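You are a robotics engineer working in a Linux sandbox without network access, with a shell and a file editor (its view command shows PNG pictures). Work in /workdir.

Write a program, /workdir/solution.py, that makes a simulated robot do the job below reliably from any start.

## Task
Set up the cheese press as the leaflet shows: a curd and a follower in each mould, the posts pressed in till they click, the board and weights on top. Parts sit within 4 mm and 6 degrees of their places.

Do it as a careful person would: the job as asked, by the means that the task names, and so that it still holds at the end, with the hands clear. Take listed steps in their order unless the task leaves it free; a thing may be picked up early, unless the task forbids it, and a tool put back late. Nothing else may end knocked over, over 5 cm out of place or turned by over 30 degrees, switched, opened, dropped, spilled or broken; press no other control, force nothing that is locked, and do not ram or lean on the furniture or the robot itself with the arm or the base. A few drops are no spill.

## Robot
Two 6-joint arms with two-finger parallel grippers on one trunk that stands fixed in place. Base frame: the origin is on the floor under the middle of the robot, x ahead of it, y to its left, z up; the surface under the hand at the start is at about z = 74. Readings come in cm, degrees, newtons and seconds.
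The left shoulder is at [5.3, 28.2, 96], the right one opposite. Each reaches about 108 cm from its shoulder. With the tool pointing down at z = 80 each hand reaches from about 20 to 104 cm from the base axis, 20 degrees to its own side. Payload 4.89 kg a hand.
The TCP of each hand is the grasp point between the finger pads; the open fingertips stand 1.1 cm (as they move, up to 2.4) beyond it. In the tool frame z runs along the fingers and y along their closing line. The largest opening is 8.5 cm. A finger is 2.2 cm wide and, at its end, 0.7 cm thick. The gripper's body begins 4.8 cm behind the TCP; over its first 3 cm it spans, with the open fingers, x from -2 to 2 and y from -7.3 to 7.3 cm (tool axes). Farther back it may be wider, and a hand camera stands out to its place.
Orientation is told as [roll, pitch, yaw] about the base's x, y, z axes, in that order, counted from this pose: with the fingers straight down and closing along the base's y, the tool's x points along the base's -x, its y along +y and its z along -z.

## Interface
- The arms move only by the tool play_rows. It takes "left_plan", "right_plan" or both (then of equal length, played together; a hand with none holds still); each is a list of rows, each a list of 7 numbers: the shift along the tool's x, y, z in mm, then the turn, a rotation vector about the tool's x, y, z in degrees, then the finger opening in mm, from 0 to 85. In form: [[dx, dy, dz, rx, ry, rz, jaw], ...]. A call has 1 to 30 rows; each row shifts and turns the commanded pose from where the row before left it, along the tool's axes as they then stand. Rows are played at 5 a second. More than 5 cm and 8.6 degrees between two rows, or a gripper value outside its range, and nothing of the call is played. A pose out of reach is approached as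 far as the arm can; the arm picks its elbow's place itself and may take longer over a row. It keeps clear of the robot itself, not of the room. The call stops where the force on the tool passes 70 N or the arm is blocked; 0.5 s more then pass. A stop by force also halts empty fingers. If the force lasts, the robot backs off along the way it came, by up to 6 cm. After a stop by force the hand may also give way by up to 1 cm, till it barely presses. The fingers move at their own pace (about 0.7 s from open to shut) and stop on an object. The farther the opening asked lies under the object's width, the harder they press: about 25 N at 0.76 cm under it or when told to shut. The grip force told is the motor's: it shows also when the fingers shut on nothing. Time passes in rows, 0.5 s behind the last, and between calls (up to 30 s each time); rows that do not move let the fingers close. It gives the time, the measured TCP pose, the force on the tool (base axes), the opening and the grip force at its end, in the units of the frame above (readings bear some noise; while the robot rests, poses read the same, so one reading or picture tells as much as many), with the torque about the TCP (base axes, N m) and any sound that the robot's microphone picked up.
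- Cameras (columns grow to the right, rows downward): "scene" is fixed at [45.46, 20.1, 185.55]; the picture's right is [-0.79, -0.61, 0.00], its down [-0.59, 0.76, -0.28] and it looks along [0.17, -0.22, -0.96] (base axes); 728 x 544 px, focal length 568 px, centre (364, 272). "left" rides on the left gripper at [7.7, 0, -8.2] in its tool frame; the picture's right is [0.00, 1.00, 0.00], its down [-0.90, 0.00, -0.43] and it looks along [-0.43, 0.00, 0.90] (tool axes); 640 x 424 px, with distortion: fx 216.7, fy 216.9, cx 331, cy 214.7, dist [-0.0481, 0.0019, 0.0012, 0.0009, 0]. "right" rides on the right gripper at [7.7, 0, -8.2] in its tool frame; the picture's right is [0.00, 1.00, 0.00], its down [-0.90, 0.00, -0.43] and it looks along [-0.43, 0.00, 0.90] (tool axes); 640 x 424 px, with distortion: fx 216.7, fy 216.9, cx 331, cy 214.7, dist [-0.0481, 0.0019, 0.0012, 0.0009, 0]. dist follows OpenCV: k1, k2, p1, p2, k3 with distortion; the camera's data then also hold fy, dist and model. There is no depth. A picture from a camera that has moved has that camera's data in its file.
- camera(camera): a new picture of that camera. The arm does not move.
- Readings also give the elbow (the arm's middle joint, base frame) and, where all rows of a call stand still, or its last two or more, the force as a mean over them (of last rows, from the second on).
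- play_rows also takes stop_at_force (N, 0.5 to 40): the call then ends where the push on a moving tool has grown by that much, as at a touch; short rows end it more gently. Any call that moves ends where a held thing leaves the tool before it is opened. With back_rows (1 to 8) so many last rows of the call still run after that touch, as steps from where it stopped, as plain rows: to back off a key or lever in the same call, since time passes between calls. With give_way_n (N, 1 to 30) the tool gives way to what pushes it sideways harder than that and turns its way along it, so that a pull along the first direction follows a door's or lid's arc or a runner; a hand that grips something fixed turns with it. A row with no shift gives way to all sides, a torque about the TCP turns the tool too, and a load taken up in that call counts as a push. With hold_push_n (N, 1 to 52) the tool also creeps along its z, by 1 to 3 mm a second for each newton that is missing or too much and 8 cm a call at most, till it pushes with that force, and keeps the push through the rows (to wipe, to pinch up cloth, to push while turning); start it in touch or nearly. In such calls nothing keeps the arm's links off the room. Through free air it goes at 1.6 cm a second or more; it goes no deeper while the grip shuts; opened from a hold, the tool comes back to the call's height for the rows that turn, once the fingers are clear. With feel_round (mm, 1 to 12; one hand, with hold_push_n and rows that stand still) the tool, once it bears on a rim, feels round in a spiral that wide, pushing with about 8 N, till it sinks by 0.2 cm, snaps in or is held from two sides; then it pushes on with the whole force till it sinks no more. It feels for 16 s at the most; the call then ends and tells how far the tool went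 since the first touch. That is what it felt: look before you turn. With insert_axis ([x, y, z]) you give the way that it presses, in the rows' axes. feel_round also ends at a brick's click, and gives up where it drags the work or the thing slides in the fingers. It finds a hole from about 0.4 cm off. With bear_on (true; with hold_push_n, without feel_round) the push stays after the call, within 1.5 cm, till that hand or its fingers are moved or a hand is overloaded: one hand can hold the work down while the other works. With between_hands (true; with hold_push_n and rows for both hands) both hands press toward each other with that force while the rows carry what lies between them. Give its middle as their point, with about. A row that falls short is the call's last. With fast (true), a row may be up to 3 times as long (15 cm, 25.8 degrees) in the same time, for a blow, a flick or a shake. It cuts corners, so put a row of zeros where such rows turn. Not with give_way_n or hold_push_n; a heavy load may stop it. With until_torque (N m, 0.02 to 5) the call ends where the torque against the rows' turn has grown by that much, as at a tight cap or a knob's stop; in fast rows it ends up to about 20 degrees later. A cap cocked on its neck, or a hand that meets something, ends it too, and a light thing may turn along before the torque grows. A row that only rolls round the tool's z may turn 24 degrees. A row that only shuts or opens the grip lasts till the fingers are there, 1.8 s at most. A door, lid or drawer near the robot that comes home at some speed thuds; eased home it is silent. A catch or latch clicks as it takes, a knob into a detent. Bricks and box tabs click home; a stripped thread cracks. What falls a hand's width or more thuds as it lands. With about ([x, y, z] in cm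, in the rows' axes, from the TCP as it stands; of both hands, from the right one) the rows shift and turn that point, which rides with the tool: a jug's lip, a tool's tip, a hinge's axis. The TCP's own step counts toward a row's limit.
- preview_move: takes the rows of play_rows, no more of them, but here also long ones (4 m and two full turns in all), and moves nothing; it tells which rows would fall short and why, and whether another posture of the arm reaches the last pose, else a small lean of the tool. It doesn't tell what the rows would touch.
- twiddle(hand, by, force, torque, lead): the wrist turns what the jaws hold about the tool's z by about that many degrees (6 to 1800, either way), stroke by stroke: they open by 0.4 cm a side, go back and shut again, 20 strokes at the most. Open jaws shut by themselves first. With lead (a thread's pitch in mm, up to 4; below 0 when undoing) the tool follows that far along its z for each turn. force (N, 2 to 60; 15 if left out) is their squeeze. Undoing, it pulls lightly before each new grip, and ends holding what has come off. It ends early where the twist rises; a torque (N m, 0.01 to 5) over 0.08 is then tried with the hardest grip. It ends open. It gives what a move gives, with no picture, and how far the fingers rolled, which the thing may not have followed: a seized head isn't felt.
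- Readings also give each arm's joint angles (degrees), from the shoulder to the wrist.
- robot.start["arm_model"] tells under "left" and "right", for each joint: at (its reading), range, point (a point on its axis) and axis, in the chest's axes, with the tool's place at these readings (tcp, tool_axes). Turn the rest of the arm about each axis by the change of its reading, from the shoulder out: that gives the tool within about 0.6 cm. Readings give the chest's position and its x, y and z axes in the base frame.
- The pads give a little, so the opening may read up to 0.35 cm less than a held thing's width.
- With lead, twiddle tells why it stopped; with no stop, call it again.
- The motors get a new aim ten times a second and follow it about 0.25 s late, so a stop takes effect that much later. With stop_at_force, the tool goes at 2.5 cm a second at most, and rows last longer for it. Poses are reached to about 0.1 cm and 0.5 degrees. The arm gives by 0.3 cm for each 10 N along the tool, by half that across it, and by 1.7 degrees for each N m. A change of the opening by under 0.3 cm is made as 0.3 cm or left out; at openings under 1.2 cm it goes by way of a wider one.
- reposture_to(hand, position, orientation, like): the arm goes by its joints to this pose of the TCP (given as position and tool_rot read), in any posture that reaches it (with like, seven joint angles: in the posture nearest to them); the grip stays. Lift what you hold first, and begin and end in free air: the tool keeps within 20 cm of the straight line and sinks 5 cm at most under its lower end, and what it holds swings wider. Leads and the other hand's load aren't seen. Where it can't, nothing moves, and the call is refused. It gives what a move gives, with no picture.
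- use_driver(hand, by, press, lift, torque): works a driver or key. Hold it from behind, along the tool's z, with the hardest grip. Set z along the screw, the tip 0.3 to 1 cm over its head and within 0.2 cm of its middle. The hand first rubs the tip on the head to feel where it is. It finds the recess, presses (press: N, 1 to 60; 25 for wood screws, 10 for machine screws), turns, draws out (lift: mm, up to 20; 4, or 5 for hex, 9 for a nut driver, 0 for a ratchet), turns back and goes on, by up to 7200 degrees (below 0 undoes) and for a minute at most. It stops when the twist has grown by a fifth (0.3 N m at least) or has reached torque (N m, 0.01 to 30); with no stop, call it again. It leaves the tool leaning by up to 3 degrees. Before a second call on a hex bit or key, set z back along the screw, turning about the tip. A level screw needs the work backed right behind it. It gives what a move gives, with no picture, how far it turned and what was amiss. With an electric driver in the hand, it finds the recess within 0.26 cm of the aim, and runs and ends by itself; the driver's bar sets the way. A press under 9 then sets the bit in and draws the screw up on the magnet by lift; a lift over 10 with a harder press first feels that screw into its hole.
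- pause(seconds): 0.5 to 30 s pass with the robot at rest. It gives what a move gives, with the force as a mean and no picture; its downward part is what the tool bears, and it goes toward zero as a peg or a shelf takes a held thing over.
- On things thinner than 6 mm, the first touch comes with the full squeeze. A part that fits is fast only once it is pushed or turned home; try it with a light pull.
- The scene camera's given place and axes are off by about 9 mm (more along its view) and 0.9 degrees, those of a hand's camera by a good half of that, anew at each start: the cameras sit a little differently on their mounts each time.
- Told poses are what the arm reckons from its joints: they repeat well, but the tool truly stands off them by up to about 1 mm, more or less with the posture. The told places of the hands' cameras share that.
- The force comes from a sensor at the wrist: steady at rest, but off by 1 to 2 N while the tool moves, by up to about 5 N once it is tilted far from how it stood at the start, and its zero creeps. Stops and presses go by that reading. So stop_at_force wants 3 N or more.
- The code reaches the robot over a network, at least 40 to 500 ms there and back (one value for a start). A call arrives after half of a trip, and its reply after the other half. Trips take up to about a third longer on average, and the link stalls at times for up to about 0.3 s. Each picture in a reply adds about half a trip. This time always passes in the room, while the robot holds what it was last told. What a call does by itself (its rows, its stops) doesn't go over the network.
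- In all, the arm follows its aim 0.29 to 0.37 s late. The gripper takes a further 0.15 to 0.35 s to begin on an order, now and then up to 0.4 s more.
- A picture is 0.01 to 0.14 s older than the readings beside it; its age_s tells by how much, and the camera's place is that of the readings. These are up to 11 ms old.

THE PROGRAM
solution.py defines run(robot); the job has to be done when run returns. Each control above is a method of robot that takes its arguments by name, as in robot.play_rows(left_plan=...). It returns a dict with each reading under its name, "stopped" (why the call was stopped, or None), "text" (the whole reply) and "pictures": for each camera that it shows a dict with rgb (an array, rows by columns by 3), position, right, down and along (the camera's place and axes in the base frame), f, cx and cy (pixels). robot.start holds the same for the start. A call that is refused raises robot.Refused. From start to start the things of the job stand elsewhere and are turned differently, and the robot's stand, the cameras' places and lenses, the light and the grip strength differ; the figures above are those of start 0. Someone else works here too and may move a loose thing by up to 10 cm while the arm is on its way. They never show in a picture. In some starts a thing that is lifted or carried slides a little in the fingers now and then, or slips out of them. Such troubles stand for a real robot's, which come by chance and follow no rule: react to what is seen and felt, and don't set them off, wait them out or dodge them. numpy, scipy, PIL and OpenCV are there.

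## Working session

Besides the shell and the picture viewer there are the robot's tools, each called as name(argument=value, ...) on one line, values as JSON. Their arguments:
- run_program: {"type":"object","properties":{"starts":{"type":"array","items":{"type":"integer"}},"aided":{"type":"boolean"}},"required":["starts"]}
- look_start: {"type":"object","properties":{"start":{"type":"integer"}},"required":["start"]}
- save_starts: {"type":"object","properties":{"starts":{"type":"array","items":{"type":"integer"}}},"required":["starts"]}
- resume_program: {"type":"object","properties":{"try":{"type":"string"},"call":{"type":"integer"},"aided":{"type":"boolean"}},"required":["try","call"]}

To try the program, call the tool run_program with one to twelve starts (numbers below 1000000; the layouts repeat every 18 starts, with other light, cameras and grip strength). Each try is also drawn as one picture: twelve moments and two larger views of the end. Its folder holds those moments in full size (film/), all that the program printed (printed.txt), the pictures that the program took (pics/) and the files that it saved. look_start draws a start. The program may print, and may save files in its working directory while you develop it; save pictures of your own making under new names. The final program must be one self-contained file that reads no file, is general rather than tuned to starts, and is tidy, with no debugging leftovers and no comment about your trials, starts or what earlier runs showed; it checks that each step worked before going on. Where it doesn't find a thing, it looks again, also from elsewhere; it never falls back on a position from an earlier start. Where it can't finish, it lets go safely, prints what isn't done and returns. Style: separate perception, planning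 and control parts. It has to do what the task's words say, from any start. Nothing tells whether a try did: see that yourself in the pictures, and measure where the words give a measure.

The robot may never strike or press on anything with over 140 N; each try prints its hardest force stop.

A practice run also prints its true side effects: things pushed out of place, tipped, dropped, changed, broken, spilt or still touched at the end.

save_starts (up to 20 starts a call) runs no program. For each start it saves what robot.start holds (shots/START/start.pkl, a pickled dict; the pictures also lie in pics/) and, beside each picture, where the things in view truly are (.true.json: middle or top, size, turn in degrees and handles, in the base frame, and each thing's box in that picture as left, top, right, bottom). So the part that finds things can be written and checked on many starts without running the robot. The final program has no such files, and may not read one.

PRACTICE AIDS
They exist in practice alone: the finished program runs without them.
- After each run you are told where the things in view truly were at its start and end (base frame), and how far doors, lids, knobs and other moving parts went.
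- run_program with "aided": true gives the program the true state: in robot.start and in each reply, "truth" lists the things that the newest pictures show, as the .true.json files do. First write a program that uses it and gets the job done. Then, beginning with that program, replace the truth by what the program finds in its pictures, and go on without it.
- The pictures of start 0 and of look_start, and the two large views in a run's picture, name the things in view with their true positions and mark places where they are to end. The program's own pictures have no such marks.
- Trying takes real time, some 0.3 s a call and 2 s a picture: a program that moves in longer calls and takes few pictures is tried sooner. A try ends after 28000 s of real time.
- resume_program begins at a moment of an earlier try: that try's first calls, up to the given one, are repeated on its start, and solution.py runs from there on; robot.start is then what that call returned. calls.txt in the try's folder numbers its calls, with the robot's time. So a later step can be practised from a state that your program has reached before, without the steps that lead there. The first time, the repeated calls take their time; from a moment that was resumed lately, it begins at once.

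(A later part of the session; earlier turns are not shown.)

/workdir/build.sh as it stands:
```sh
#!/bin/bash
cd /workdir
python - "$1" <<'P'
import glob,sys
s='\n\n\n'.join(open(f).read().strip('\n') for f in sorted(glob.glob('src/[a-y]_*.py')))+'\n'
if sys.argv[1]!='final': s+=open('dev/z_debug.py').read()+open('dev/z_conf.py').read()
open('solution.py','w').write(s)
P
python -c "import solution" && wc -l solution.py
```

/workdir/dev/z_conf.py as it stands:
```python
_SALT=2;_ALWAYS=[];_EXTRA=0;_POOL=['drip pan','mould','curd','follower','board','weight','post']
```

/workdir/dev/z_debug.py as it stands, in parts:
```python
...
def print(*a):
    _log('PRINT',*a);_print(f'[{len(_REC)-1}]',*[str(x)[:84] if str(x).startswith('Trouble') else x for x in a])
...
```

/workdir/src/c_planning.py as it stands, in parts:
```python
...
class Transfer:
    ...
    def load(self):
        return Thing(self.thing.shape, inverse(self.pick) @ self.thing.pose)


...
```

```bash
cd /workdir; cat > dev/t44.py <<'E'
import glob,re,sys,pickle
for f in sorted(glob.glob(f'runs/{sys.argv[1]}*/rec.pkl')):
    rec=pickle.load(open(f,'rb'));cur=None
    for n,(name,k,r) in enumerate(rec):
        if name=='play_rows':
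            key=[x for x in k if x.endswith('_plan')][0];side=key[:-5];o=k[key][0][6]
            if 42<o<45.5:
                if cur is None:cur=[f'[{n}] {o:.1f}']
            elif cur is not None:
                print(f[5:17],' '.join(cur));cur=None
        if cur is not None and name!='camera':
            cur.append(('p' if name=='pause' else '')+f"{r[side+'_grasp_force']:.1f}"+('!' if r['stopped'] and 'left the' in r['stopped'] else ''))
E
python dev/t44.py 036; ./lq 036_start402 100 112 | cut -c1-170; ./lq 036_start406 128 137 | cut -c1-170;  ./lq 036_start401 0 200 | grep -c look_around; grep "search" runs/036_start401/log.txt | cut -c1-150 | awk '{print $1,$5,$6,$7,$8}' | head -60 | tr '\n' ';'
```

```text
036_start214 [120] 44.8 1.4! 1.9 1.4 p1.6 p1.3 p1.6 0.9 p1.3 1.5 0.8 p1.3 1.7 1.0 p1.2 1.4
036_start214 [148] 44.8 2.0 2.2 2.1 1.8 1.8 1.5 2.0 1.6 1.9
036_start327 [143] 44.8 2.2 2.5 2.1 1.5 1.7 1.5 1.8 1.8
036_start327 [163] 44.8 2.0 1.8 1.7 2.3 1.6 1.4 1.5 1.3
036_start369 [193] 44.8 0.4! 0.7 0.7 p0.5 p0.8 p1.0
036_start369 [206] 44.4 1.2 1.5 p2.0 1.5 1.4 1.3 2.1 1.6 1.6
036_start369 [228] 44.8 0.0! 1.2 0.2 p0.5 p1.2 p0.7
036_start369 [241] 44.4 3.0 2.7 2.3 1.9 2.4 2.6 2.2 2.0
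036_start400 [102] 44.8 1.3 1.5 p1.5 p1.2 p1.0 1.3 1.0 p1.0 p0.6 p1.5 0.7 p1.4 p1.1 1.8 1.5 1.8
036_start400 [130] 44.8 3.0! 2.2 2.4 1.4 2.5 2.1 2.1 2.3 2.3
036_start401 [156] 44.8 0.2! 1.0 1.2 p0.3 p0.7 p1.3
036_start401 [169] 44.4 2.5 3.1 2.3 2.2 2.6 2.9 2.8 2.6
036_start401 [190] 44.8 2.8 2.5 1.9 1.9 2.0 2.3 2.0 2.0 2.6
036_start402 [103] 44.8 1.5 1.9 0.3! 0.1 p0.0 p0.0 p0.0 0.0 p0.0 p0.0 p0.1 p0.1 p0.1 p0.0 0.0 0.1
036_start402 [146] 44.8 1.9 1.4 p1.6 p2.1 1.6 1.6 1.2 1.0 p1.4 1.2 1.4
036_start402 [169] 44.8 2.3 2.0 2.0 2.0 1.3 1.6 2.1 1.6
036_start403 [118] 44.8 2.8 3.0 2.9 2.6 3.1 3.3 3.0 2.9
036_start403 [139] 44.8 1.4 1.8 1.6 1.7 2.1 2.2 2.3 1.2
036_start404 [137] 44.8 3.2 2.6 2.6 2.8 2.8 2.9 2.6 2.9
036_start404 [157] 44.8 1.3! 1.2 1.1 p0.7 p1.3 p1.2 1.2 1.3 0.8 p0.8 p0.9 p1.0 0.9 p0.7 p0.8 p1.1 1.5 0.6 p1.7
036_start405 [100] 44.8 1.6 1.2 p1.5 p2.6 1.9 1.5 1.7 1.6 1.8 1.6
036_start405 [123] 44.8 1.7 2.0 2.1 1.8 1.6 1.5 1.5 1.8
036_start406 [106] 44.8 1.4 1.1 p1.9 p1.3 p1.2 1.5 1.1 1.3 1.4 1.4 1.4
036_start406 [130] 44.8 2.7 1.8 1.8 0.0! p0.3 p0.0 p0.1 p0.0 p0.0 p0.0 p0.0 p0.0 p0.0 0.1 0.1
036_start406 [178] 44.8 2.6 2.6 2.2 2.5 2.0 2.0 2.0 1.9
036_start410 [157] 44.8 1.3! 1.1 1.3 p1.3 p1.4 p1.5 0.8 p1.0 p0.5 p1.2 1.4 1.5 0.7 p0.8 p0.8 p0.9 1.1 1.3
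036_start410 [187] 44.8 2.3 1.5 p1.6 1.1 1.5 1.4 1.5 1.7 1.2
036_start411 [102] 44.8 3.3 2.8 2.9 2.6 2.5 2.4 2.9 2.7
036_start411 [123] 44.8 2.1 1.6 1.2 1.6 1.8 1.9 1.2 1.5
[100] r pick/feel_down/feel_along 12 [67.79,-28.29,78.38] [-0.1,-10.4,14.3] F [-0.5,-0.3,0.2] w 7.51 0.0 
[101] observe curd m0.98 at [67.96 -28.2 76.] t0.0 ERR [-0.04 -0. 0.] tilt 0
[102] r adjust/move_to 2 [67.78,-28.29,78.39] [-0.1,-10.4,14.3] F [-0.6,-0.1,-0.4] w 7.51 0.0 
[103] r pick/grasp/open_to 2 [67.78,-28.28,78.41] [-0.4,-10.0,14.4] F [-0.5,0.0,0.6] w 4.59 1.5 
[104] r fill/pick/grasp 2 [67.78,-28.28,78.41] [-0.4,-10.0,14.4] F [-0.4,0.2,0.7] w 4.59 1.9 
[105] r rise/move_to 7 [67.83,-28.26,80.37] [-0.4,-10.0,14.4] F [-0.5,-0.6,0.2] w 5.48 0.3 STOP stopped in row 7 (right hand): the held thing left the tool; 
[106] r rise/move_to 7 [67.77,-28.23,82.33] [-0.4,-10.0,14.4] F [0.0,0.1,-0.4] w 4.48 0.1 
[110] r put/travel 5 [67.8,-28.26,84.09] [-0.4,-10.0,14.4] F [-0.5,-0.3,-0.5] w 4.48 0.0 
[110] PRINT Trouble: the curd has slipped out of the fingers.
[128] observe curd m1.00 at [64.62 -26.18 76.69] t19.2 ERR [0.02 -0.08 0.09] tilt 20
[129] r adjust/move_to 2 [65.31,-26.39,78.69] [-0.6,19.3,-19.4] F [0.4,0.3,0.7] w 7.53 0.0 
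[130] r pick/grasp/open_to 2 [65.33,-26.4,78.73] [-0.6,19.3,-19.4] F [0.9,0.1,1.5] w 4.53 2.7 
[131] r fill/pick/grasp 2 [65.33,-26.4,78.73] [-0.6,19.3,-19.4] F [0.9,0.2,1.6] w 4.53 1.8 
[132] r rise/move_to 7 [65.34,-26.38,80.73] [-0.6,19.3,-19.4] F [0.2,-0.1,-1.3] w 4.47 1.8 
[133] r put/travel 19 [69.29,-18.88,87.89] [1.4,14.6,-10.2] F [0.5,-0.6,0.2] w 4.4 0.0 STOP stopped in row 9 (right hand): the held thing left the tool; the 
[136] PRINT Trouble: a move was stopped in row 9 (right hand): the held thing left the tool; the commanded pose is now the measured one.
0
[3] base: base m0.82 at;[3] board: board m0.81 at;[3] rack: rack m0.69 at;[3] drip pan: drip pan;[3] curd: curd m0.93 at;[3] mould: mould m0.68 at;[3] follower: follower m0.92 at;[3] weight: weight m0.91 at;[3] rack: rack m0.40 at;[3] mould: mould m0.68 at;[3] weight: weight m0.69 at;[21] rack: rack m0.40 at;[21] rack:   ;[21] rack:   ;[21] rack: rack m0.89 at;[21] rack: rack m0.75 at;[21] rack: rack m0.80 at;[21] rack: rack m0.87 at;[21] rack: rack m0.81 at;[21] rack: rack m0.78 at;[21] mould: mould m0.55 at;[21] mould:   ;[21] mould:   ;[21] mould:   ;[21] mould: mould m0.75 at;[21] mould: mould m0.79 at;[21] mould:   ;[21] mould:   ;[21] mould:   ;[33] base: base m0.84 at;[33] board: board m0.84 at;[33] rack: rack m0.69 at;[33] drip pan: drip pan;[33] curd: curd m0.94 at;[33] mould: mould m0.67 at;[33] follower: follower m0.81 at;[33] weight: weight m0.92 at;[33] rack: rack m0.42 at;[33] mould: mould m0.67 at;[33] weight: weight m0.63 at;[51] rack: rack m0.42 at;[51] rack:   ;[51] rack:   ;[51] rack: rack m0.89 at;[51] rack: rack m0.76 at;[51] rack: rack m0.76 at;[51] rack: rack m0.86 at;[51] rack: rack m0.90 at;[51] rack: rack m0.82 at;[51] mould: mould m0.52 at;[51] mould:   ;[51] mould:   ;[51] mould: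   ;[51] mould: mould m0.74 at;[51] mould: mould m0.79 at;[51] mould:   ;[51] mould:   ;[51] mould:   ;[65] base: base m0.84 at;[65] board: board m0.81 at;
```

```bash
cd /workdir && cat src/a_geometry.py; ./build.sh final; python - <<'E'
import ast,re,collections
s=open('solution.py').read();t=ast.parse(s)
names=collections.Counter(re.findall(r'[A-Za-z_]\w*',s))
defs=[]
for n in ast.walk(t):
    if isinstance(n,(ast.FunctionDef,ast.ClassDef)):defs.append(n.name)
    if isinstance(n,(ast.Import,ast.ImportFrom)):defs+=[a.asname or a.name for a in n.names]
    if isinstance(n,ast.Attribute) and isinstance(n.ctx,ast.Store):defs.append(n.attr)
loads=collections.Counter([n.id for n in ast.walk(t) if isinstance(n,ast.Name) and isinstance(n.ctx,ast.Load)]+[n.attr for n in ast.walk(t) if isinstance(n,ast.Attribute) and isinstance(n.ctx,ast.Load)])
for n in t.body:
    if isinstance(n,ast.Assign):defs+=[x.id for x in ast.walk(n) if isinstance(x,ast.Name) and isinstance(x.ctx,ast.Store)]
print('unused',sorted({d for d in defs if not loads[d]}))
for f in ast.walk(t):
    if isinstance(f,ast.FunctionDef):
        st={n.id for n in ast.walk(f) if isinstance(n,ast.Name) and isinstance(n.ctx,ast.Store)}|{a.arg for a in f.args.args}
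        ld={n.id for n in ast.walk(f) if isinstance(n,ast.Name) and isinstance(n.ctx,ast.Load)}
        if st-ld-{'_','self'}:print(f.name,st-ld-{'_','self'})
E
```

```text
"""Sets up the cheese press: pan, moulds, curds, followers, posts, board, weights.

Lengths are in cm, angles in degrees, forces in newtons. Poses are 4 x 4 matrices.
The file has five parts: geometry and models, perception, planning, control, the job.
"""
from dataclasses import dataclass, field, replace
from functools import lru_cache
from itertools import chain, islice, product

import cv2
import numpy as np
from scipy.spatial import ConvexHull
from scipy.spatial.transform import Rotation

# =============================================================================
# Geometry and models
# =============================================================================

TABLE_Z = 74.0
UP = np.array([0.0, 0.0, 1.0])
TOOL_DOWN = np.diag([-1.0, 1.0, -1.0, 1.0])


def frame(axes=np.eye(3), origin=(0, 0, 0)):
    pose = np.eye(4)
    pose[:3, :3], pose[:3, 3] = axes, origin
    return pose


def shift(x=0.0, y=0.0, z=0.0):
    return frame(origin=(x, y, z))


def turn(x=0.0, y=0.0, z=0.0):
    return frame(cv2.Rodrigues(np.radians([x, y, z], dtype=float))[0])


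def small_move(step):
    """The pose for a shift and a rotation vector."""
    return shift(*step[:3]) @ turn(*step[3:6])


def inverse(pose):
    return frame(pose[:3, :3].T, -pose[:3, :3].T @ pose[:3, 3])


def apply(pose, points):
    return np.asarray(points, float) @ pose[:3, :3].T + pose[:3, 3]


def rotation_vector(pose):
    return Rotation.from_matrix(pose[:3, :3]).as_rotvec(degrees=True)


def norm(vectors):
    return np.linalg.norm(vectors, axis=-1)


def wrap(angle, period=360.0):
    return (angle + period / 2) % period - period / 2


def heading(pose):
    return np.degrees(np.arctan2(-pose[0, 1], pose[1, 1]))


def tilt(pose):
    return np.degrees(np.arccos(np.clip(pose[2, 2], -1, 1)))


def swing(source, target):
    """The least rotation that takes one unit vector to another."""
    axis = np.cross(source, target)
    angle = np.degrees(np.arctan2(norm(axis), source @ target))
    return turn(*(axis / norm(axis) * angle)) if norm(axis) > 1e-9 else turn(x=angle)


def aligned(period, pose, goal):
    """The goal, spun by whole periods (freely if the period is 0) to be nearest to the pose."""
    relative = inverse(goal) @ pose
    spin = heading(swing(relative[:3, 2], UP) @ relative)
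    return goal @ turn(z=spin - wrap(spin, period) if period else spin)


def circle(radius, z, x=0.0, y=0.0, count=40):
    angle = np.linspace(0, 2 * np.pi, count, endpoint=False)
    return np.c_[x + radius * np.cos(angle), y + radius * np.sin(angle), np.full(count, z)]


def lathe(*profile, x=0.0):
    """The corners of a convex body of revolution, from (radius, height) pairs."""
    return np.vstack([circle(radius, z, x) for radius, z in profile])


def box(xs, ys, zs):
    return np.array([(x, y, z) for x in xs for y in ys for z in zs], float)


def polyline(corners, z, spacing=0.4):
    """Points along a level chain of corners, and for each a step to its right."""
    points, steps = [], []
    for start, end in zip(np.array(corners[:-1], float), np.array(corners[1:], float)):
        length = norm(end - start)
        along = (end - start) / length
        for distance in np.arange(spacing, length - spacing / 2, spacing):
            points.append([*(start + along * distance), z])
            steps.append([along[1], -along[0], 0.0])
    return np.array(points), np.array(steps)


def rectangle(half_x, half_y, z):
    signs = [(-1, -1), (1, -1), (1, 1), (-1, 1), (-1, -1)]
    return polyline([(a * half_x, b * half_y) for a, b in signs], z)


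def opening(radius, z, x=0.0, y=0.0):
    """Points round the rim of a hole, and for each a step into it."""
    points = circle(radius, z, x, y)
    return points, ([x, y, z] - points) / radius


def surface_points(solids, spacing):
    """Points spread over the surfaces of convex pieces, their corners among them."""
    corners, points = np.vstack([s[::4] if len(s) > 30 else s for s in solids]), []
    for solid in solids:
        for triangle in solid[ConvexHull(solid).simplices]:
            count = int(norm(triangle - np.roll(triangle, 1, 0)).max() / spacing * 1.5) + 1
            mix = np.array([(a, b, count - a - b)
                            for a in range(count + 1) for b in range(count + 1 - a)])
            points.append(mix @ triangle / count)
    points = np.vstack(points)
    return np.vstack([corners, points[np.unique(points // spacing, axis=0, return_index=True)[1]]])


@dataclass(eq=False)
class Shape:
    """A rigid part. Its origin is the middle of its underside; z is up when it stands."""
    name: str
    colour: str
    solids: list                                  # convex pieces, as their corners
    rims: list = field(default_factory=list)      # edges of the top face, used for the outline
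    holes: list = field(default_factory=list)     # dark openings in the top face
    period: float = 0.0                           # turn after which it is the same; 0 if round
    foot: float = 0.0                             # height at which the sides under a rim end

    def __post_init__(self):
        self.corners = np.vstack(self.solids)
        self.height = self.corners[:, 2].max()
        self.middle = np.array([0.0, 0.0, self.height / 2])
        self.radius = norm(self.corners[:, :2]).max()
        self.span = norm(self.corners - self.middle).max() + 0.3
        self.faces = [np.unique(ConvexHull(solid).equations.round(4), axis=0)
                      for solid in self.solids]

    def distance(self, points):
        """How far points, given in the shape's frame, lie outside it at the least."""
        return np.min([(points @ f[:, :3].T + f[:, 3]).max(axis=-1) for f in self.faces], axis=0)


BASE_TOP = 3.0
SOCKETS = [(x, y) for x in (-9.8, 9.8) for y in (-4.5, 4.5)]
PAN_FLOOR = 0.4
PAN_WALL_Y = 4.06
RINGS = (-3.85, 3.85)
MOULD_FLOOR = 0.4
DRAIN_ROWS = (1.45, 2.6, 3.75, 4.9)
DRAINS_IN_ROW = 16
TENON = 1.5
BOARD_TOP = 1.4
PEGS = (0.0, -6.1, 6.1)
RACK_TOP = 2.6
RACK_SLOTS = (-7.5, -2.5, 2.5, 7.5)

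BASE = Shape("base", "wood", [box((-12.2, 12.2), (-7, 7), (0, BASE_TOP))],
             rims=[rectangle(12.2, 7, BASE_TOP)],
             holes=[opening(0.65, BASE_TOP, *at) for at in SOCKETS], period=180, foot=0.3)
RAILS = Shape("rails", "brown", [box((-8.7, 8.7), (-5.2, 5.2), (BASE_TOP, BASE_TOP + 0.7))])
PAN = Shape("drip pan", "steel",
            [box((-7.8, 7.8), (-4.2, 4.2), (0, 2)), box((-1.4, 1.4), (-8.8, -4.2), (0, 2))],
            rims=[polyline([(1.4, -8.8), (1.4, -4.2), (7.8, -4.2), (7.8, 4.2), (-7.8, 4.2),
                            (-7.8, -4.2), (-1.4, -4.2), (-1.4, -8.8)], 2.0, 0.3)], period=360)
MOULD = Shape("mould", "white", [lathe((3, 0), (3, 6.6))], holes=[opening(2.78, 6.6)])
CURD = Shape("curd", "cream", [lathe((2.18, 0), (2.45, 0.27), (2.45, 3.73), (2.18, 4))])
FOLLOWER = Shape("follower", "blue", [lathe((2.4, 0), (2.55, 0.15), (2.55, 1.2)),
                                      lathe((1.3, 1.2), (1.3, 5.7), (1.2, 5.8))])
POST = Shape("post", "brown", [lathe((0.8, TENON), (0.8, 15.7), (0.55, 16.1)),
                               lathe((0.45, 0), (0.6, 0.2), (0.6, TENON))])
BOARD = Shape("board", "wood",
              [box((-11.8, 11.8), (-6.4, 6.4), (0, BOARD_TOP))]
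              + [lathe((0.65, BOARD_TOP), (0.65, 4.5), (0.45, 4.8), x=x) for x in PEGS],
              rims=[rectangle(11.8, 6.4, BOARD_TOP)],
              holes=[opening(0.9, BOARD_TOP, *at) for at in SOCKETS], period=180)
PEG_ROW = Shape("pegs", "brown", BOARD.solids[1:], period=180)
WEIGHT = Shape("weight", "iron", [lathe((2.75, 0), (2.75, 2.7))], holes=[opening(0.75, 2.7)])
RACK = Shape("rack", "wood", [box((-10, 10), (-3, 3), (0, RACK_TOP))],
             rims=[rectangle(10, 3, RACK_TOP)], period=180)
LEAFLET = Shape("leaflet", "paper",
                [np.vstack([box((-10.2, 10.2), (-21.1, 21.1), (0, 0.4)),
                            box((4.7,), (-21.1, 21.1), (26.5,))])],
                period=360)
HOLLOW = (PAN, MOULD)
LYING = {POST: 90, MOULD: 90, CURD: 90, WEIGHT: 90, FOLLOWER: 104.6}    # tilt when on its side
STOCK = {BASE: 1, BOARD: 1, RACK: 1, PAN: 1, CURD: 2, MOULD: 2, FOLLOWER: 2, WEIGHT: 3, POST: 4}


def fingertip(width):
    """How far the fingertips stand beyond the TCP at this opening."""
    return np.sqrt(32.66 - (width / 2 - 0.58) ** 2) - 3.28


def gripper_solids(width):
    """The fingers, their links and the palm as convex pieces in the tool frame."""
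    tip, inner = fingertip(width), width / 2
    finger = np.vstack([box((-1.1, 1.1), (inner, inner + 0.75), (tip,)),
                        box((-1.1, 1.1), (inner, inner + 1.5), (tip - 3.0, tip - 3.9))])
    links = np.vstack([box((-1.4, 1.4), (inner + 0.1, inner + 1.6), (tip - 3.9,)),
                       box((-1.9, 1.9), (inner + 0.1, inner + 3.1), (tip - 4.6, tip - 5.6)),
                       box((-1.9, 1.9), (0.6, 6.6), (-7.8,))])
    palm = np.vstack([box((-2, 2), (-2, 2), (-4.8,)), lathe((3.8, -7.8), (3.8, -15))])
    return [finger, finger * [1, -1, 1], links, links * [1, -1, 1], palm]


@lru_cache(maxsize=None)
def gripper_shape(width):
    return Shape("gripper", "iron", gripper_solids(width))


CAMERA_BODY = box((3.5, 10.5), (-2.5, 2.5), (-12.5, -7.0))
CAMERA_EYE = np.array([7.7, 0.0, -8.2])


2174 solution.py
unused ['__init__', '__post_init__']
undersides {'across'}
```

```bash
cd /workdir && grep -n "across" src/c_planning.py | head -20 && cat build.sh && wc -l solution.py src/*.py
```

```text
12:        across = chest[:3, :3] @ model["axis"][1]
15:        self.upper = norm(np.cross(joints[3] - joints[1], across))
16:        self.fore = norm(np.cross(joints[4] - joints[3], across))
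17:        self.offset = abs((joints[5] - joints[0]) @ across) * -np.sign(self.shoulder[1])
30:        across = turn(z=self.bearing(hand))[:3, 1]
31:        knuckle = np.cross(tool[:3, 2], across)
34:        return hand, inner, inner - self.offset * across, knuckle, across
38:        _, _, wrist, knuckle, across = self._wrist(tool)
42:        if slack < 0.7 or span < 22 or roll > 168 or abs(tool[:3, 2] @ across) > 0.85:
48:        hand, inner, wrist, _, across = self._wrist(tool)
135:    """Up from one pose and across to above another, over all that stands between.
#!/bin/bash
cd /workdir
python - "$1" <<'P'
import glob,sys
s='\n\n\n'.join(open(f).read().strip('\n') for f in sorted(glob.glob('src/[a-y]_*.py')))+'\n'
if sys.argv[1]!='final': s+=open('dev/z_debug.py').read()+open('dev/z_conf.py').read()
open('solution.py','w').write(s)
P
python -c "import solution" && wc -l solution.py
  2174 solution.py
   231 src/a_geometry.py
   990 src/b_perception.py
   397 src/c_planning.py
   160 src/d_control.py
   392 src/e_job.py
  4344 total
```

```bash
cd /workdir && sed -n 44,60p src/c_planning.py
```

```text
        return 2 * ramp(slack, 3, 0.7) + ramp(roll, 150, 168) + roll / 400

    def undersides(self, tool):
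        """Points on the lower side of the wrist and the forearm."""
        hand, inner, wrist, _, across = self._wrist(tool)
        back = (self.shoulder - wrist) / norm(self.shoulder - wrist)
        centres = [hand, inner, (inner + wrist) / 2, wrist, wrist + 8 * back, wrist + 16 * back]
        return (np.array(centres)[:, None] + LINK_BALL).reshape(-1, 3)

    def yaw(self, tool):
        """The tool's turn about the upright, counted the way the wrist can follow."""
        bearing = self.bearing(tool[:3, 3] - self.tool_length * tool[:3, 2])
        return bearing + wrap(heading(swing(tool[:3, 2], -UP) @ tool) - bearing)


LINK_BALL = np.vstack([circle(6, -1, count=12), circle(4.2, -4.8, count=8), [[0, 0, -6]]])
```

```bash
cd /workdir && sed -i 's/hand, inner, wrist, _, across = self._wrist(tool)/hand, inner, wrist, _, _ = self._wrist(tool)/' src/c_planning.py && ./build.sh final && grep -n -i -E "truth|debug|open\(|imwrite|\.save|pickle|start [0-9]|trial" solution.py | head; md5sum solution.py
```

```text
2174 solution.py
f82445a0b09a640617c41444c8898fb1  solution.py
```

run_program(starts=[1000,1001,1002,1003,1004,1005,1006,1007,1008,1009,1010,1011])

```text
start 1000: the program ran to its end; ended at 939 s after 462 calls; force stops 0; side effects: none; picture: runs/037_start1000/film.png
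truly, at the start (base frame, cm): cheese press base middle [81.0, -0.4, 75.8], turned 90.0 degrees; drip pan middle [80.7, -27.2, 75.0], turned 169.0 degrees; cheese mould middle [57.4, -45.0, 77.3], turned -80.0 degrees; curd round middle [58.8, -1.6, 76.0], turned 64.0 degrees; follower middle [56.0, -34.0, 76.9], turned 85.0 degrees; cheese mould middle [81.0, -44.0, 77.3], turned 20.0 degrees; curd round middle [64.6, -26.1, 76.6], turned 155.0 degrees; follower middle [67.0, -44.2, 76.9], turned -97.0 degrees; pressing board middle [77.9, 32.2, 76.4], turned 97.0 degrees; iron weight middle [60.5, 42.2, 75.3], turned 159.0 degrees; iron weight middle [61.9, 7.6, 75.3], turned 171.0 degrees; iron weight middle [58.7, 29.0, 75.3], turned -163.0 degrees; press post middle [91.1, 36.8, 83.1], turned -91.0 degrees; press post middle [91.1, 31.8, 83.1], turned -91.0 degrees; press post middle [91.0, 26.8, 83.1], turned -91.0 degrees; press post middle [90.9, 21.8, 83.1], turned -91.0 degrees
truly, at the end (base frame, cm): cheese press base middle [81.0, -0.4, 75.8], turned 90.0 degrees; drip pan middle [83.4, -0.4, 78.0], turned 90.0 degrees; cheese mould middle [81.1, 3.4, 80.7], turned -48.0 degrees; follower middle [81.1, -4.1, 84.7], turned 95.0 degrees; cheese mould middle [81.0, -4.1, 80.7], turned 47.0 degrees; follower middle [81.1, 3.4, 84.7], turned -98.0 degrees; pressing board middle [80.9, -0.4, 90.0], turned 90.0 degrees; iron weight middle [80.9, 5.7, 90.3], turned 71.0 degrees; iron weight middle [80.9, -0.3, 90.3], turned 143.0 degrees; iron weight middle [81.0, -6.4, 90.3], turned -114.0 degrees; press post middle [85.5, -10.2, 83.6], turned -68.0 degrees; press post middle [85.4, 9.4, 83.6], turned -28.0 degrees; press post middle [76.5, -10.2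, 83.6], turned -80.0 degrees; press post middle [76.4, 9.4, 83.6], turned -97.0 degrees
Trouble: a move was stopped in row 10 (right hand): the held thing left the tool; the commanded pose is now the measured one.
Trouble: a follower has left its place.
The cheese press is set up.

start 1001: the program ran to its end; ended at 750 s after 374 calls; force stops 0; side effects: none; picture: runs/037_start1001/film.png
truly, at the start (base frame, cm): cheese press base middle [76.4, -16.3, 75.8], turned 98.0 degrees; drip pan middle [88.0, -49.3, 75.0], turned 120.0 degrees; cheese mould middle [70.6, -34.5, 77.3], turned 98.0 degrees; curd round middle [60.9, -11.6, 76.0], turned -125.0 degrees; follower middle [54.9, -54.1, 76.9], turned -40.0 degrees; cheese mould middle [68.1, -48.1, 77.3], turned -86.0 degrees; curd round middle [59.4, -21.9, 76.0], turned 88.0 degrees; follower middle [73.4, -66.0, 76.9], turned 110.0 degrees; pressing board middle [70.0, 13.4, 76.4], turned -100.0 degrees; iron weight middle [54.7, 19.7, 75.3], turned -83.0 degrees; iron weight middle [67.1, 34.4, 75.3], turned 101.0 degrees; iron weight middle [55.3, 1.0, 75.3], turned 27.0 degrees; press post middle [83.7, 22.3, 83.1], turned -91.0 degrees; press post middle [83.6, 17.3, 83.1], turned -91.0 degrees; press post middle [83.5, 12.3, 83.1], turned -91.0 degrees; press post middle [83.4, 7.3, 83.1], turned -91.0 degrees
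truly, at the end (base frame, cm): cheese press base middle [76.4, -16.3, 75.8], turned 98.0 degrees; drip pan middle [78.7, -16.0, 78.0], turned 98.0 degrees; cheese mould middle [75.8, -12.5, 80.7], turned 150.0 degrees; follower middle [75.8, -12.5, 84.7], turned 118.0 degrees; pressing board middle [76.5, -16.2, 90.0], turned -82.0 degrees; iron weight middle [77.4, -22.2, 90.3], turned -30.0 degrees; iron weight middle [75.6, -10.2, 90.3], turned 20.0 degrees; iron weight middle [76.4, -16.3, 90.3], turned 36.0 degrees; press post middle [79.4, -6.0, 83.6], turned -82.0 degrees; press post middle [70.5, -7.3, 83.6], turned -111.0 degrees; press post middle [73.4, -26.7, 83.6], turned -127.0 degrees; press post middle [82.3, -25.4, 83.6], turned -128.0 degrees
The cheese press is set up.

start 1002: the program ran to its end; ended at 840 s after 404 calls; force stops 0; side effects: none; picture: runs/037_start1002/film.png
truly, at the start (base frame, cm): cheese press base middle [75.2, 5.1, 75.8], turned -11.0 degrees; drip pan middle [84.4, -33.3, 75.0], turned 111.0 degrees; cheese mould middle [54.2, 7.0, 77.3], turned 140.0 degrees; curd round middle [75.6, -12.3, 76.0], turned 138.0 degrees; follower middle [65.7, -30.4, 76.9], turned 132.0 degrees; cheese mould middle [67.0, -47.0, 77.3], turned -150.0 degrees; curd round middle [54.2, -30.9, 76.0], turned 177.0 degrees; follower middle [56.4, -44.6, 76.9], turned 80.0 degrees; pressing board middle [68.0, 31.0, 76.4], turned -90.0 degrees; iron weight middle [54.6, 33.9, 75.3], turned 158.0 degrees; iron weight middle [57.2, 25.0, 75.3], turned 0.0 degrees; iron weight middle [77.3, 49.4, 75.3], turned 166.0 degrees; press post middle [86.3, 36.4, 83.1], turned -99.0 degrees; press post middle [85.6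, 31.4, 83.1], turned -99.0 degrees; press post middle [84.8, 26.5, 83.1], turned -99.0 degrees; press post middle [84.1, 21.5, 83.1], turned -99.0 degrees
truly, at the end (base frame, cm): cheese press base middle [81.3, 9.1, 75.8], turned -11.0 degrees; drip pan middle [80.9, 6.8, 78.0], turned -11.0 degrees; cheese mould middle [85.0, 8.2, 80.7], turned 142.0 degrees; follower middle [85.0, 8.2, 84.7], turned 151.0 degrees; cheese mould middle [77.5, 9.8, 80.7], turned -130.0 degrees; follower middle [77.6, 9.7, 84.7], turned 83.0 degrees; pressing board middle [81.3, 9.1, 90.0], turned -11.0 degrees; iron weight middle [87.3, 8.0, 90.3], turned 148.0 degrees; iron weight middle [75.3, 10.3, 90.3], turned 4.0 degrees; iron weight middle [81.4, 9.1, 90.3], turned 138.0 degrees; press post middle [91.7, 11.7, 83.6], turned -56.0 degrees; press post middle [90.1, 2.8, 83.6], turned -70.0 degrees; press post middle [70.8, 6.5, 83.6], turned -101.0 degrees; press post middle [72.5, 15.3, 83.6], turned -26.0 degrees
Trouble: the views of the base do not agree.
The cheese press is set up.

start 1003: the program ran to its end; ended at 728 s after 420 calls; force stops 0; side effects: none; picture: runs/037_start1003/film.png
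truly, at the start (base frame, cm): cheese press base middle [73.9, -5.1, 75.8], turned -93.0 degrees; drip pan middle [83.2, -41.3, 75.0], turned 29.0 degrees; cheese mould middle [57.0, 5.7, 77.3], turned -174.0 degrees; curd round middle [51.3, -17.7, 76.6], turned -51.0 degrees; follower middle [58.0, -42.3, 76.9], turned 113.0 degrees; cheese mould middle [78.0, -24.7, 77.3], turned 123.0 degrees; curd round middle [66.6, -37.0, 76.0], turned -161.0 degrees; follower middle [64.5, -57.0, 76.9], turned 143.0 degrees; pressing board middle [68.5, 22.0, 76.4], turned -90.0 degrees; iron weight middle [91.5, 33.3, 75.3], turned -113.0 degrees; iron weight middle [61.6, -8.3, 75.3], turned 178.0 degrees; iron weight middle [55.5, 31.3, 75.3], turned 146.0 degrees; press post middle [82.9, 27.2, 83.1], turned -102.0 degrees; press post middle [81.9, 22.3, 83.1], turned -102.0 degrees; press post middle [80.9, 17.4, 83.1], turned -102.0 degrees; press post middle [79.9, 12.5, 83.1], turned -102.0 degrees
truly, at the end (base frame, cm): cheese press base middle [73.9, -5.1, 75.8], turned -93.0 degrees; drip pan middle [71.7, -5.0, 78.0], turned -93.0 degrees; cheese mould middle [73.7, -8.8, 80.7], turned -179.0 degrees; follower middle [73.8, -8.8, 84.7], turned 126.0 degrees; cheese mould middle [74.1, -1.4, 80.7], turned 166.0 degrees; follower middle [74.1, -1.4, 84.7], turned 154.0 degrees; pressing board middle [73.9, -5.2, 90.0], turned -93.0 degrees; iron weight middle [74.2, 0.9, 90.3], turned 154.0 degrees; iron weight middle [73.6, -11.3, 90.3], turned -109.0 degrees; iron weight middle [73.9, -5.2, 90.3], turned 143.0 degrees; press post middle [70.0, 4.9, 83.6], turned -108.0 degrees; press post middle [68.9, -14.7, 83.6], turned -48.0 degrees; press post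 middle [79.0, 4.4, 83.6], turned 177.0 degrees; press post middle [77.9, -15.1, 83.6], turned -123.0 degrees
The cheese press is set up.

start 1004: the program ran to its end; ended at 1041 s after 466 calls; force stops 0; side effects: none; picture: runs/037_start1004/film.png
truly, at the start (base frame, cm): cheese press base middle [90.9, -11.4, 75.8], turned -83.0 degrees; drip pan middle [103.3, -49.1, 75.0], turned 80.0 degrees; cheese mould middle [76.7, -8.0, 77.3], turned 107.0 degrees; curd round middle [79.5, -44.0, 76.0], turned -103.0 degrees; follower middle [91.5, -31.0, 76.9], turned 56.0 degrees; cheese mould middle [67.2, -50.2, 77.3], turned -103.0 degrees; curd round middle [68.7, -30.1, 76.8], turned 96.0 degrees; follower middle [89.8, -56.1, 76.9], turned 86.0 degrees; pressing board middle [78.2, 17.2, 76.4], turned -95.0 degrees; iron weight middle [65.4, 6.9, 75.3], turned 71.0 degrees; iron weight middle [64.0, -2.0, 75.3], turned -23.0 degrees; iron weight middle [66.6, -13.7, 75.3], turned -35.0 degrees; press post middle [90.5, 26.1, 83.1], turned -86.0 degrees; press post middle [90.9, 21.1, 83.1], turned -86.0 degrees; press post middle [91.2, 16.1, 83.1], turned -86.0 degrees; press post middle [91.6, 11.1, 83.1], turned -86.0 degrees
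truly, at the end (base frame, cm): cheese press base middle [90.9, -11.4, 75.8], turned -83.0 degrees; drip pan middle [88.5, -11.6, 78.0], turned -83.0 degrees; cheese mould middle [91.3, -15.0, 80.7], turned 102.0 degrees; follower middle [91.3, -15.0, 84.7], turned 65.0 degrees; cheese mould middle [90.3, -7.6, 80.7], turned -38.0 degrees; follower middle [90.2, -7.7, 84.7], turned 96.0 degrees; pressing board middle [90.9, -11.4, 90.0], turned -83.0 degrees; iron weight middle [90.8, -11.4, 90.3], turned 89.0 degrees; iron weight middle [90.1, -5.4, 90.3], turned -2.0 degrees; iron weight middle [91.6, -17.5, 90.3], turned -28.0 degrees; press post middle [94.1, -1.1, 83.6], turned -96.0 degrees; press post middle [87.7, -21.7, 83.6], turned -68.0 degrees; press post middle [85.1, -2.3, 83.6], turned -101.0 degrees; press post middle [96.6, -20.6, 83.6], turned -129.0 degrees
Trouble: the drip pan is not where it was seen.
Trouble: a drip pan was hemmed in and had to be pushed free.
The cheese press is set up.

start 1005: the program ran to its end; ended at 720 s after 423 calls; force stops 0; side effects: none; picture: runs/037_start1005/film.png
truly, at the start (base frame, cm): cheese press base middle [83.6, 4.1, 75.8], turned 3.0 degrees; drip pan middle [84.8, -26.6, 75.0], turned 177.0 degrees; cheese mould middle [67.5, -42.2, 77.3], turned 10.0 degrees; curd round middle [67.1, -9.9, 76.8], turned -140.0 degrees; follower middle [83.5, -39.2, 76.9], turned -120.0 degrees; cheese mould middle [98.7, -11.1, 77.3], turned -35.0 degrees; curd round middle [67.1, -33.6, 76.0], turned -67.0 degrees; follower middle [83.0, -8.9, 76.9], turned -143.0 degrees; pressing board middle [78.2, 27.7, 76.4], turned -94.0 degrees; iron weight middle [63.7, -0.5, 75.3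], turned -134.0 degrees; iron weight middle [95.8, 46.5, 75.3], turned 8.0 degrees; iron weight middle [59.4, 9.0, 75.3], turned 142.0 degrees; press post middle [93.3, 31.3, 83.1], turned -95.0 degrees; press post middle [92.8, 26.4, 83.1], turned -95.0 degrees; press post middle [92.4, 21.4, 83.1], turned -95.0 degrees; press post middle [91.9, 16.4, 83.1], turned -95.0 degrees
truly, at the end (base frame, cm): cheese press base middle [83.6, 4.1, 75.8], turned 3.0 degrees; drip pan middle [83.7, 1.8, 78.0], turned 4.0 degrees; cheese mould middle [87.3, 4.3, 80.7], turned 19.0 degrees; follower middle [87.3, 4.3, 84.7], turned -115.0 degrees; cheese mould middle [79.7, 3.8, 80.7], turned -32.0 degrees; follower middle [79.7, 3.8, 84.7], turned -154.0 degrees; pressing board middle [83.6, 4.2, 90.0], turned -177.0 degrees; iron weight middle [83.6, 4.2, 90.3], turned -131.0 degrees; iron weight middle [89.6, 4.6, 90.3], turned 12.0 degrees; iron weight middle [77.5, 3.8, 90.3], turned 159.0 degrees; press post middle [93.7, 0.2, 83.6], turned -59.0 degrees; press post middle [74.1, -1.0, 83.6], turned -72.0 degrees; press post middle [73.6, 8.0, 83.6], turned -102.0 degrees; press post middle [93.1, 9.1, 83.6], turned -146.0 degrees
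Trouble: a move was stopped in row 7 (right hand): the held thing left the tool; the commanded pose is now the measured one.
The cheese press is set up.

start 1006: the program ran to its end; ended at 814 s after 379 calls; force stops 0; side effects: none; picture: runs/037_start1006/film.png
truly, at the start (base frame, cm): cheese press base middle [75.0, 4.4, 75.8], turned -92.0 degrees; drip pan middle [86.0, -19.7, 75.0], turned 0.0 degrees; cheese mould middle [63.6, -39.8, 77.3], turned 13.0 degrees; curd round middle [60.2, 7.3, 76.0], turned -169.0 degrees; follower middle [75.6, -46.3, 76.9], turned 83.0 degrees; cheese mould middle [62.2, -30.6, 77.3], turned -79.0 degrees; curd round middle [81.3, -32.1, 76.0], turned 69.0 degrees; follower middle [72.4, -14.2, 76.9], turned -30.0 degrees; pressing board middle [74.0, 31.9, 76.4], turned -92.0 degrees; iron weight middle [63.9, 50.8, 75.3], turned -83.0 degrees; iron weight middle [60.6, 39.2, 75.3], turned -27.0 degrees; iron weight middle [60.2, 18.4, 75.3], turned 58.0 degrees; press post middle [87.4, 35.8, 83.1], turned -91.0 degrees; press post middle [87.3, 30.8, 83.1], turned -91.0 degrees; press post middle [87.2, 25.8, 83.1], turned -91.0 degrees; press post middle [87.1, 20.8, 83.1], turned -91.0 degrees
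truly, at the end (base frame, cm): cheese press base middle [74.9, 4.4, 75.8], turned -91.0 degrees; drip pan middle [72.7, 4.5, 78.0], turned -91.0 degrees; cheese mould middle [75.0, 8.2, 80.7], turned 56.0 degrees; follower middle [74.9, 0.6, 84.7], turned 93.0 degrees; cheese mould middle [74.9, 0.6, 80.7], turned -52.0 degrees; follower middle [75.0, 8.3, 84.7], turned -29.0 degrees; pressing board middle [75.0, 4.4, 90.0], turned -92.0 degrees; iron weight middle [74.8, -1.6, 90.3], turned -83.0 degrees; iron weight middle [75.1, 10.5, 90.3], turned -73.0 degrees; iron weight middle [74.9, 4.4, 90.3], turned 26.0 degrees; press post middle [70.2, -5.2, 83.6], turned -106.0 degrees; press post middle [70.7, 14.3, 83.6], turned -166.0 degrees; press post middle [79.2, -5.5, 83.6], turned -151.0 degrees; press post middle [79.7, 14.1, 83.6], turned -166.0 degrees
The cheese press is set up.

start 1007: the program ran to its end; ended at 826 s after 418 calls; force stops 0; side effects: none; picture: runs/037_start1007/film.png
truly, at the start (base frame, cm): cheese press base middle [71.2, -10.2, 75.8], turned -85.0 degrees; drip pan middle [77.6, -49.0, 75.0], turned 128.0 degrees; cheese mould middle [63.1, -30.1, 77.3], turned -102.0 degrees; curd round middle [51.2, -4.8, 76.0], turned -81.0 degrees; follower middle [51.4, -46.5, 76.9], turned -42.0 degrees; cheese mould middle [60.5, -44.6, 77.3], turned -85.0 degrees; curd round middle [48.3, -36.2, 76.8], turned 5.0 degrees; follower middle [57.2, -57.4, 76.9], turned 103.0 degrees; pressing board middle [63.5, 17.0, 76.4], turned -90.0 degrees; iron weight middle [70.8, 35.2, 75.3], turned 119.0 degrees; iron weight middle [51.0, 20.7, 75.3], turned 99.0 degrees; iron weight middle [54.0, -15.7, 75.3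], turned 139.0 degrees; press post middle [75.8, 26.3, 83.1], turned -89.0 degrees; press post middle [75.9, 21.3, 83.1], turned -89.0 degrees; press post middle [76.0, 16.3, 83.1], turned -89.0 degrees; press post middle [76.1, 11.3, 83.1], turned -89.0 degrees
truly, at the end (base frame, cm): cheese press base middle [71.2, -10.2, 75.8], turned -85.0 degrees; drip pan middle [69.0, -10.4, 78.0], turned -86.0 degrees; cheese mould middle [71.6, -14.0, 80.7], turned -103.0 degrees; follower middle [71.5, -14.0, 84.7], turned -35.0 degrees; cheese mould middle [70.9, -6.4, 80.7], turned -37.0 degrees; follower middle [70.9, -6.4, 84.7], turned 124.0 degrees; pressing board middle [71.2, -10.3, 90.0], turned -85.0 degrees; iron weight middle [71.7, -16.3, 90.3], turned 110.0 degrees; iron weight middle [70.7, -4.2, 90.3], turned 43.0 degrees; iron weight middle [71.2, -10.3, 90.3], turned 128.0 degrees; press post middle [67.5, -20.4, 83.6], turned -100.0 degrees; press post middle [65.9, -0.8, 83.6], turned -99.0 degrees; press post middle [74.9, -0.1, 83.6], turned -55.0 degrees; press post middle [76.5, -19.6, 83.6], turned -116.0 degrees
Trouble: the weight is not where it was seen.
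The cheese press is set up.

start 1008: the program ran to its end; ended at 740 s after 377 calls; force stops 0; side effects: none; picture: runs/037_start1008/film.png
truly, at the start (base frame, cm): cheese press base middle [76.8, -8.4, 75.8], turned -90.0 degrees; drip pan middle [83.3, -34.2, 75.0], turned -90.0 degrees; cheese mould middle [70.2, -31.7, 77.3], turned -96.0 degrees; curd round middle [51.5, -20.4, 76.5], turned 83.0 degrees; follower middle [69.6, -49.2, 76.9], turned 67.0 degrees; cheese mould middle [61.0, -10.1, 77.3], turned 119.0 degrees; curd round middle [55.9, -30.5, 76.8], turned 94.0 degrees; follower middle [58.1, -48.7, 76.9], turned -172.0 degrees; pressing board middle [67.8, 20.9, 76.4], turned -92.0 degrees; iron weight middle [56.4, 19.5, 75.3], turned 91.0 degrees; iron weight middle [93.4, 31.3, 75.3], turned -106.0 degrees; iron weight middle [59.3, 0.8, 75.3], turned -82.0 degrees; press post middle [84.5, 26.0, 83.1], turned -105.0 degrees; press post middle [83.2, 21.1, 83.1], turned -105.0 degrees; press post middle [82.0, 16.3, 83.1], turned -105.0 degrees; press post middle [80.7, 11.5, 83.1], turned -105.0 degrees
truly, at the end (base frame, cm): cheese press base middle [76.8, -8.4, 75.8], turned -90.0 degrees; drip pan middle [74.5, -8.4, 78.0], turned -90.0 degrees; cheese mould middle [76.8, -4.5, 80.7], turned -51.0 degrees; follower middle [76.8, -4.5, 84.7], turned -169.0 degrees; pressing board middle [76.7, -8.4, 90.0], turned -90.0 degrees; iron weight middle [76.8, -2.3, 90.3], turned 136.0 degrees; iron weight middle [76.7, -14.4, 90.3], turned 164.0 degrees; iron weight middle [76.6, -8.4, 90.3], turned -66.0 degrees; press post middle [81.3, 1.4, 83.6], turned -179.0 degrees; press post middle [72.3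, -18.2, 83.6], turned -89.0 degrees; press post middle [72.3, 1.4, 83.6], turned -105.0 degrees; press post middle [81.3, -18.2, 83.6], turned -120.0 degrees
The cheese press is set up.

start 1009: the program ran to its end; ended at 701 s after 380 calls; force stops 0; side effects: none; picture: runs/037_start1009/film.png
truly, at the start (base frame, cm): cheese press base middle [73.4, -2.4, 75.8], turned 84.0 degrees; drip pan middle [93.8, -23.3, 75.0], turned -174.0 degrees; cheese mould middle [53.8, -3.0, 77.3], turned -128.0 degrees; curd round middle [53.3, -11.8, 76.8], turned 84.0 degrees; follower middle [56.1, -33.6, 76.9], turned -43.0 degrees; cheese mould middle [70.1, -25.7, 77.3], turned -69.0 degrees; curd round middle [59.1, -46.3, 76.0], turned 154.0 degrees; follower middle [77.4, -37.0, 76.9], turned -143.0 degrees; pressing board middle [71.2, 34.1, 76.4], turned -94.0 degrees; iron weight middle [55.8, 47.5, 75.3], turned 37.0 degrees; iron weight middle [53.1, 30.2, 75.3], turned 40.0 degrees; iron weight middle [58.1, 11.4, 75.3], turned -79.0 degrees; press post middle [83.6, 44.0, 83.1], turned -88.0 degrees; press post middle [83.8, 39.0, 83.1], turned -88.0 degrees; press post middle [83.9, 34.0, 83.1], turned -88.0 degrees; press post middle [84.1, 29.0, 83.1], turned -88.0 degrees
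truly, at the end (base frame, cm): cheese press base middle [73.4, -2.4, 75.8], turned 85.0 degrees; drip pan middle [75.7, -2.6, 78.0], turned 85.0 degrees; cheese mould middle [73.7, 1.3, 80.7], turned -122.0 degrees; cheese mould middle [73.0, -6.3, 80.7], turned -29.0 degrees; follower middle [73.0, -6.3, 84.7], turned -133.0 degrees; pressing board middle [73.3, -2.5, 90.0], turned -95.0 degrees; iron weight middle [73.9, 3.6, 90.3], turned -57.0 degrees; iron weight middle [72.7, -8.5, 90.3], turned 80.0 degrees; iron weight middle [73.3, -2.4, 90.3], turned -97.0 degrees; press post middle [77.0, -12.6, 83.6], turned -78.0 degrees; press post middle [68.0, -11.8, 83.6], turned -94.0 degrees; press post middle [69.9, 7.8, 83.6], turned -50.0 degrees; press post middle [78.8, 6.9, 83.6], turned -51.0 degrees
The cheese press is set up.

start 1010: the program ran to its end; ended at 646 s after 368 calls; force stops 0; side effects: none; picture: runs/037_start1010/film.png
truly, at the start (base frame, cm): cheese press base middle [66.5, -10.0, 75.8], turned -87.0 degrees; drip pan middle [70.5, -35.7, 75.0], turned 112.0 degrees; cheese mould middle [56.7, -33.0, 77.3], turned -84.0 degrees; curd round middle [46.4, -9.3, 76.0], turned -121.0 degrees; follower middle [52.2, -43.2, 76.9], turned 178.0 degrees; cheese mould middle [57.5, -53.0, 77.3], turned -123.0 degrees; curd round middle [49.3, -17.5, 76.0], turned 125.0 degrees; follower middle [75.1, -54.6, 76.9], turned 37.0 degrees; pressing board middle [56.5, 20.3, 76.4], turned -93.0 degrees; iron weight middle [43.7, 25.6, 75.3], turned 152.0 degrees; iron weight middle [39.3, 4.2, 75.3], turned -93.0 degrees; iron weight middle [44.0, 16.5, 75.3], turned -73.0 degrees; press post middle [72.7,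 23.1, 83.1], turned -101.0 degrees; press post middle [71.8, 18.1, 83.1], turned -101.0 degrees; press post middle [70.8, 13.2, 83.1], turned -101.0 degrees; press post middle [69.9, 8.3, 83.1], turned -101.0 degrees
truly, at the end (base frame, cm): cheese press base middle [66.5, -10.1, 75.8], turned -87.0 degrees; drip pan middle [64.2, -10.2, 78.0], turned -87.0 degrees; cheese mould middle [66.6, -13.8, 80.7], turned -83.0 degrees; follower middle [66.7, -13.8, 84.7], turned -179.0 degrees; cheese mould middle [66.3, -6.2, 80.7], turned -58.0 degrees; follower middle [66.3, -6.3, 84.7], turned 38.0 degrees; pressing board middle [66.5, -10.2, 90.0], turned -87.0 degrees; iron weight middle [66.8, -16.2, 90.3], turned 139.0 degrees; iron weight middle [66.4, -10.1, 90.3], turned -88.0 degrees; iron weight middle [66.1, -4.1, 90.3], turned -132.0 degrees; press post middle [61.5, -0.5, 83.6], turned -103.0 degrees; press post middle [62.5, -20.1, 83.6], turned -73.0 degrees; press post middle [71.5, -19.6, 83.6], turned -146.0 degrees; press post middle [70.5, -0.1, 83.6], turned -102.0 degrees
The cheese press is set up.

start 1011: the program ran to its end; ended at 722 s after 418 calls; force stops 0; side effects: none; picture: runs/037_start1011/film.png
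truly, at the start (base frame, cm): cheese press base middle [69.1, -4.5, 75.8], turned -90.0 degrees; drip pan middle [81.7, -41.9, 75.0], turned 85.0 degrees; cheese mould middle [78.2, -25.1, 77.3], turned -92.0 degrees; curd round middle [67.9, -52.7, 76.0], turned 148.0 degrees; follower middle [55.1, -52.1, 76.9], turned -111.0 degrees; cheese mould middle [67.5, -23.8, 77.3], turned -51.0 degrees; curd round middle [48.7, -33.7, 76.4], turned -41.0 degrees; follower middle [49.6, -41.8, 76.9], turned 105.0 degrees; pressing board middle [63.5, 22.0, 76.4], turned -90.0 degrees; iron weight middle [52.1, 4.7, 75.3], turned 120.0 degrees; iron weight middle [54.8, 39.0, 75.3], turned 78.0 degrees; iron weight middle [49.4, -7.8, 75.3], turned 59.0 degrees; press post middle [75.2, 28.8, 83.1], turned -75.0 degrees; press post middle [76.4, 24.0, 83.1], turned -75.0 degrees; press post middle [77.7, 19.2, 83.1], turned -75.0 degrees; press post middle [78.9, 14.3, 83.1], turned -75.0 degrees
truly, at the end (base frame, cm): cheese press base middle [69.1, -4.5, 75.8], turned -90.0 degrees; drip pan middle [66.9, -4.6, 78.0], turned -90.0 degrees; cheese mould middle [69.0, -8.4, 80.7], turned -78.0 degrees; follower middle [69.3, -1.0, 84.7], turned -96.0 degrees; cheese mould middle [69.2, -0.9, 80.7], turned -37.0 degrees; follower middle [69.1, -8.4, 84.7], turned 104.0 degrees; pressing board middle [69.2, -4.5, 90.0], turned -90.0 degrees; iron weight middle [69.1, -4.5, 90.3], turned 106.0 degrees; iron weight middle [69.2, -10.5, 90.3], turned 73.0 degrees; iron weight middle [69.2, 1.5, 90.3], turned 14.0 degrees; press post middle [73.6, -14.3, 83.6], turned -74.0 degrees; press post middle [64.6, 5.3, 83.6], turned -77.0 degrees; press post middle [64.6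, -14.3, 83.6], turned -60.0 degrees; press post middle [73.6, 5.3, 83.6], turned -43.0 degrees
Trouble: a move was stopped in row 6 (right hand): the held thing left the tool; the commanded pose is now the measured one.
The cheese press is set up.
```

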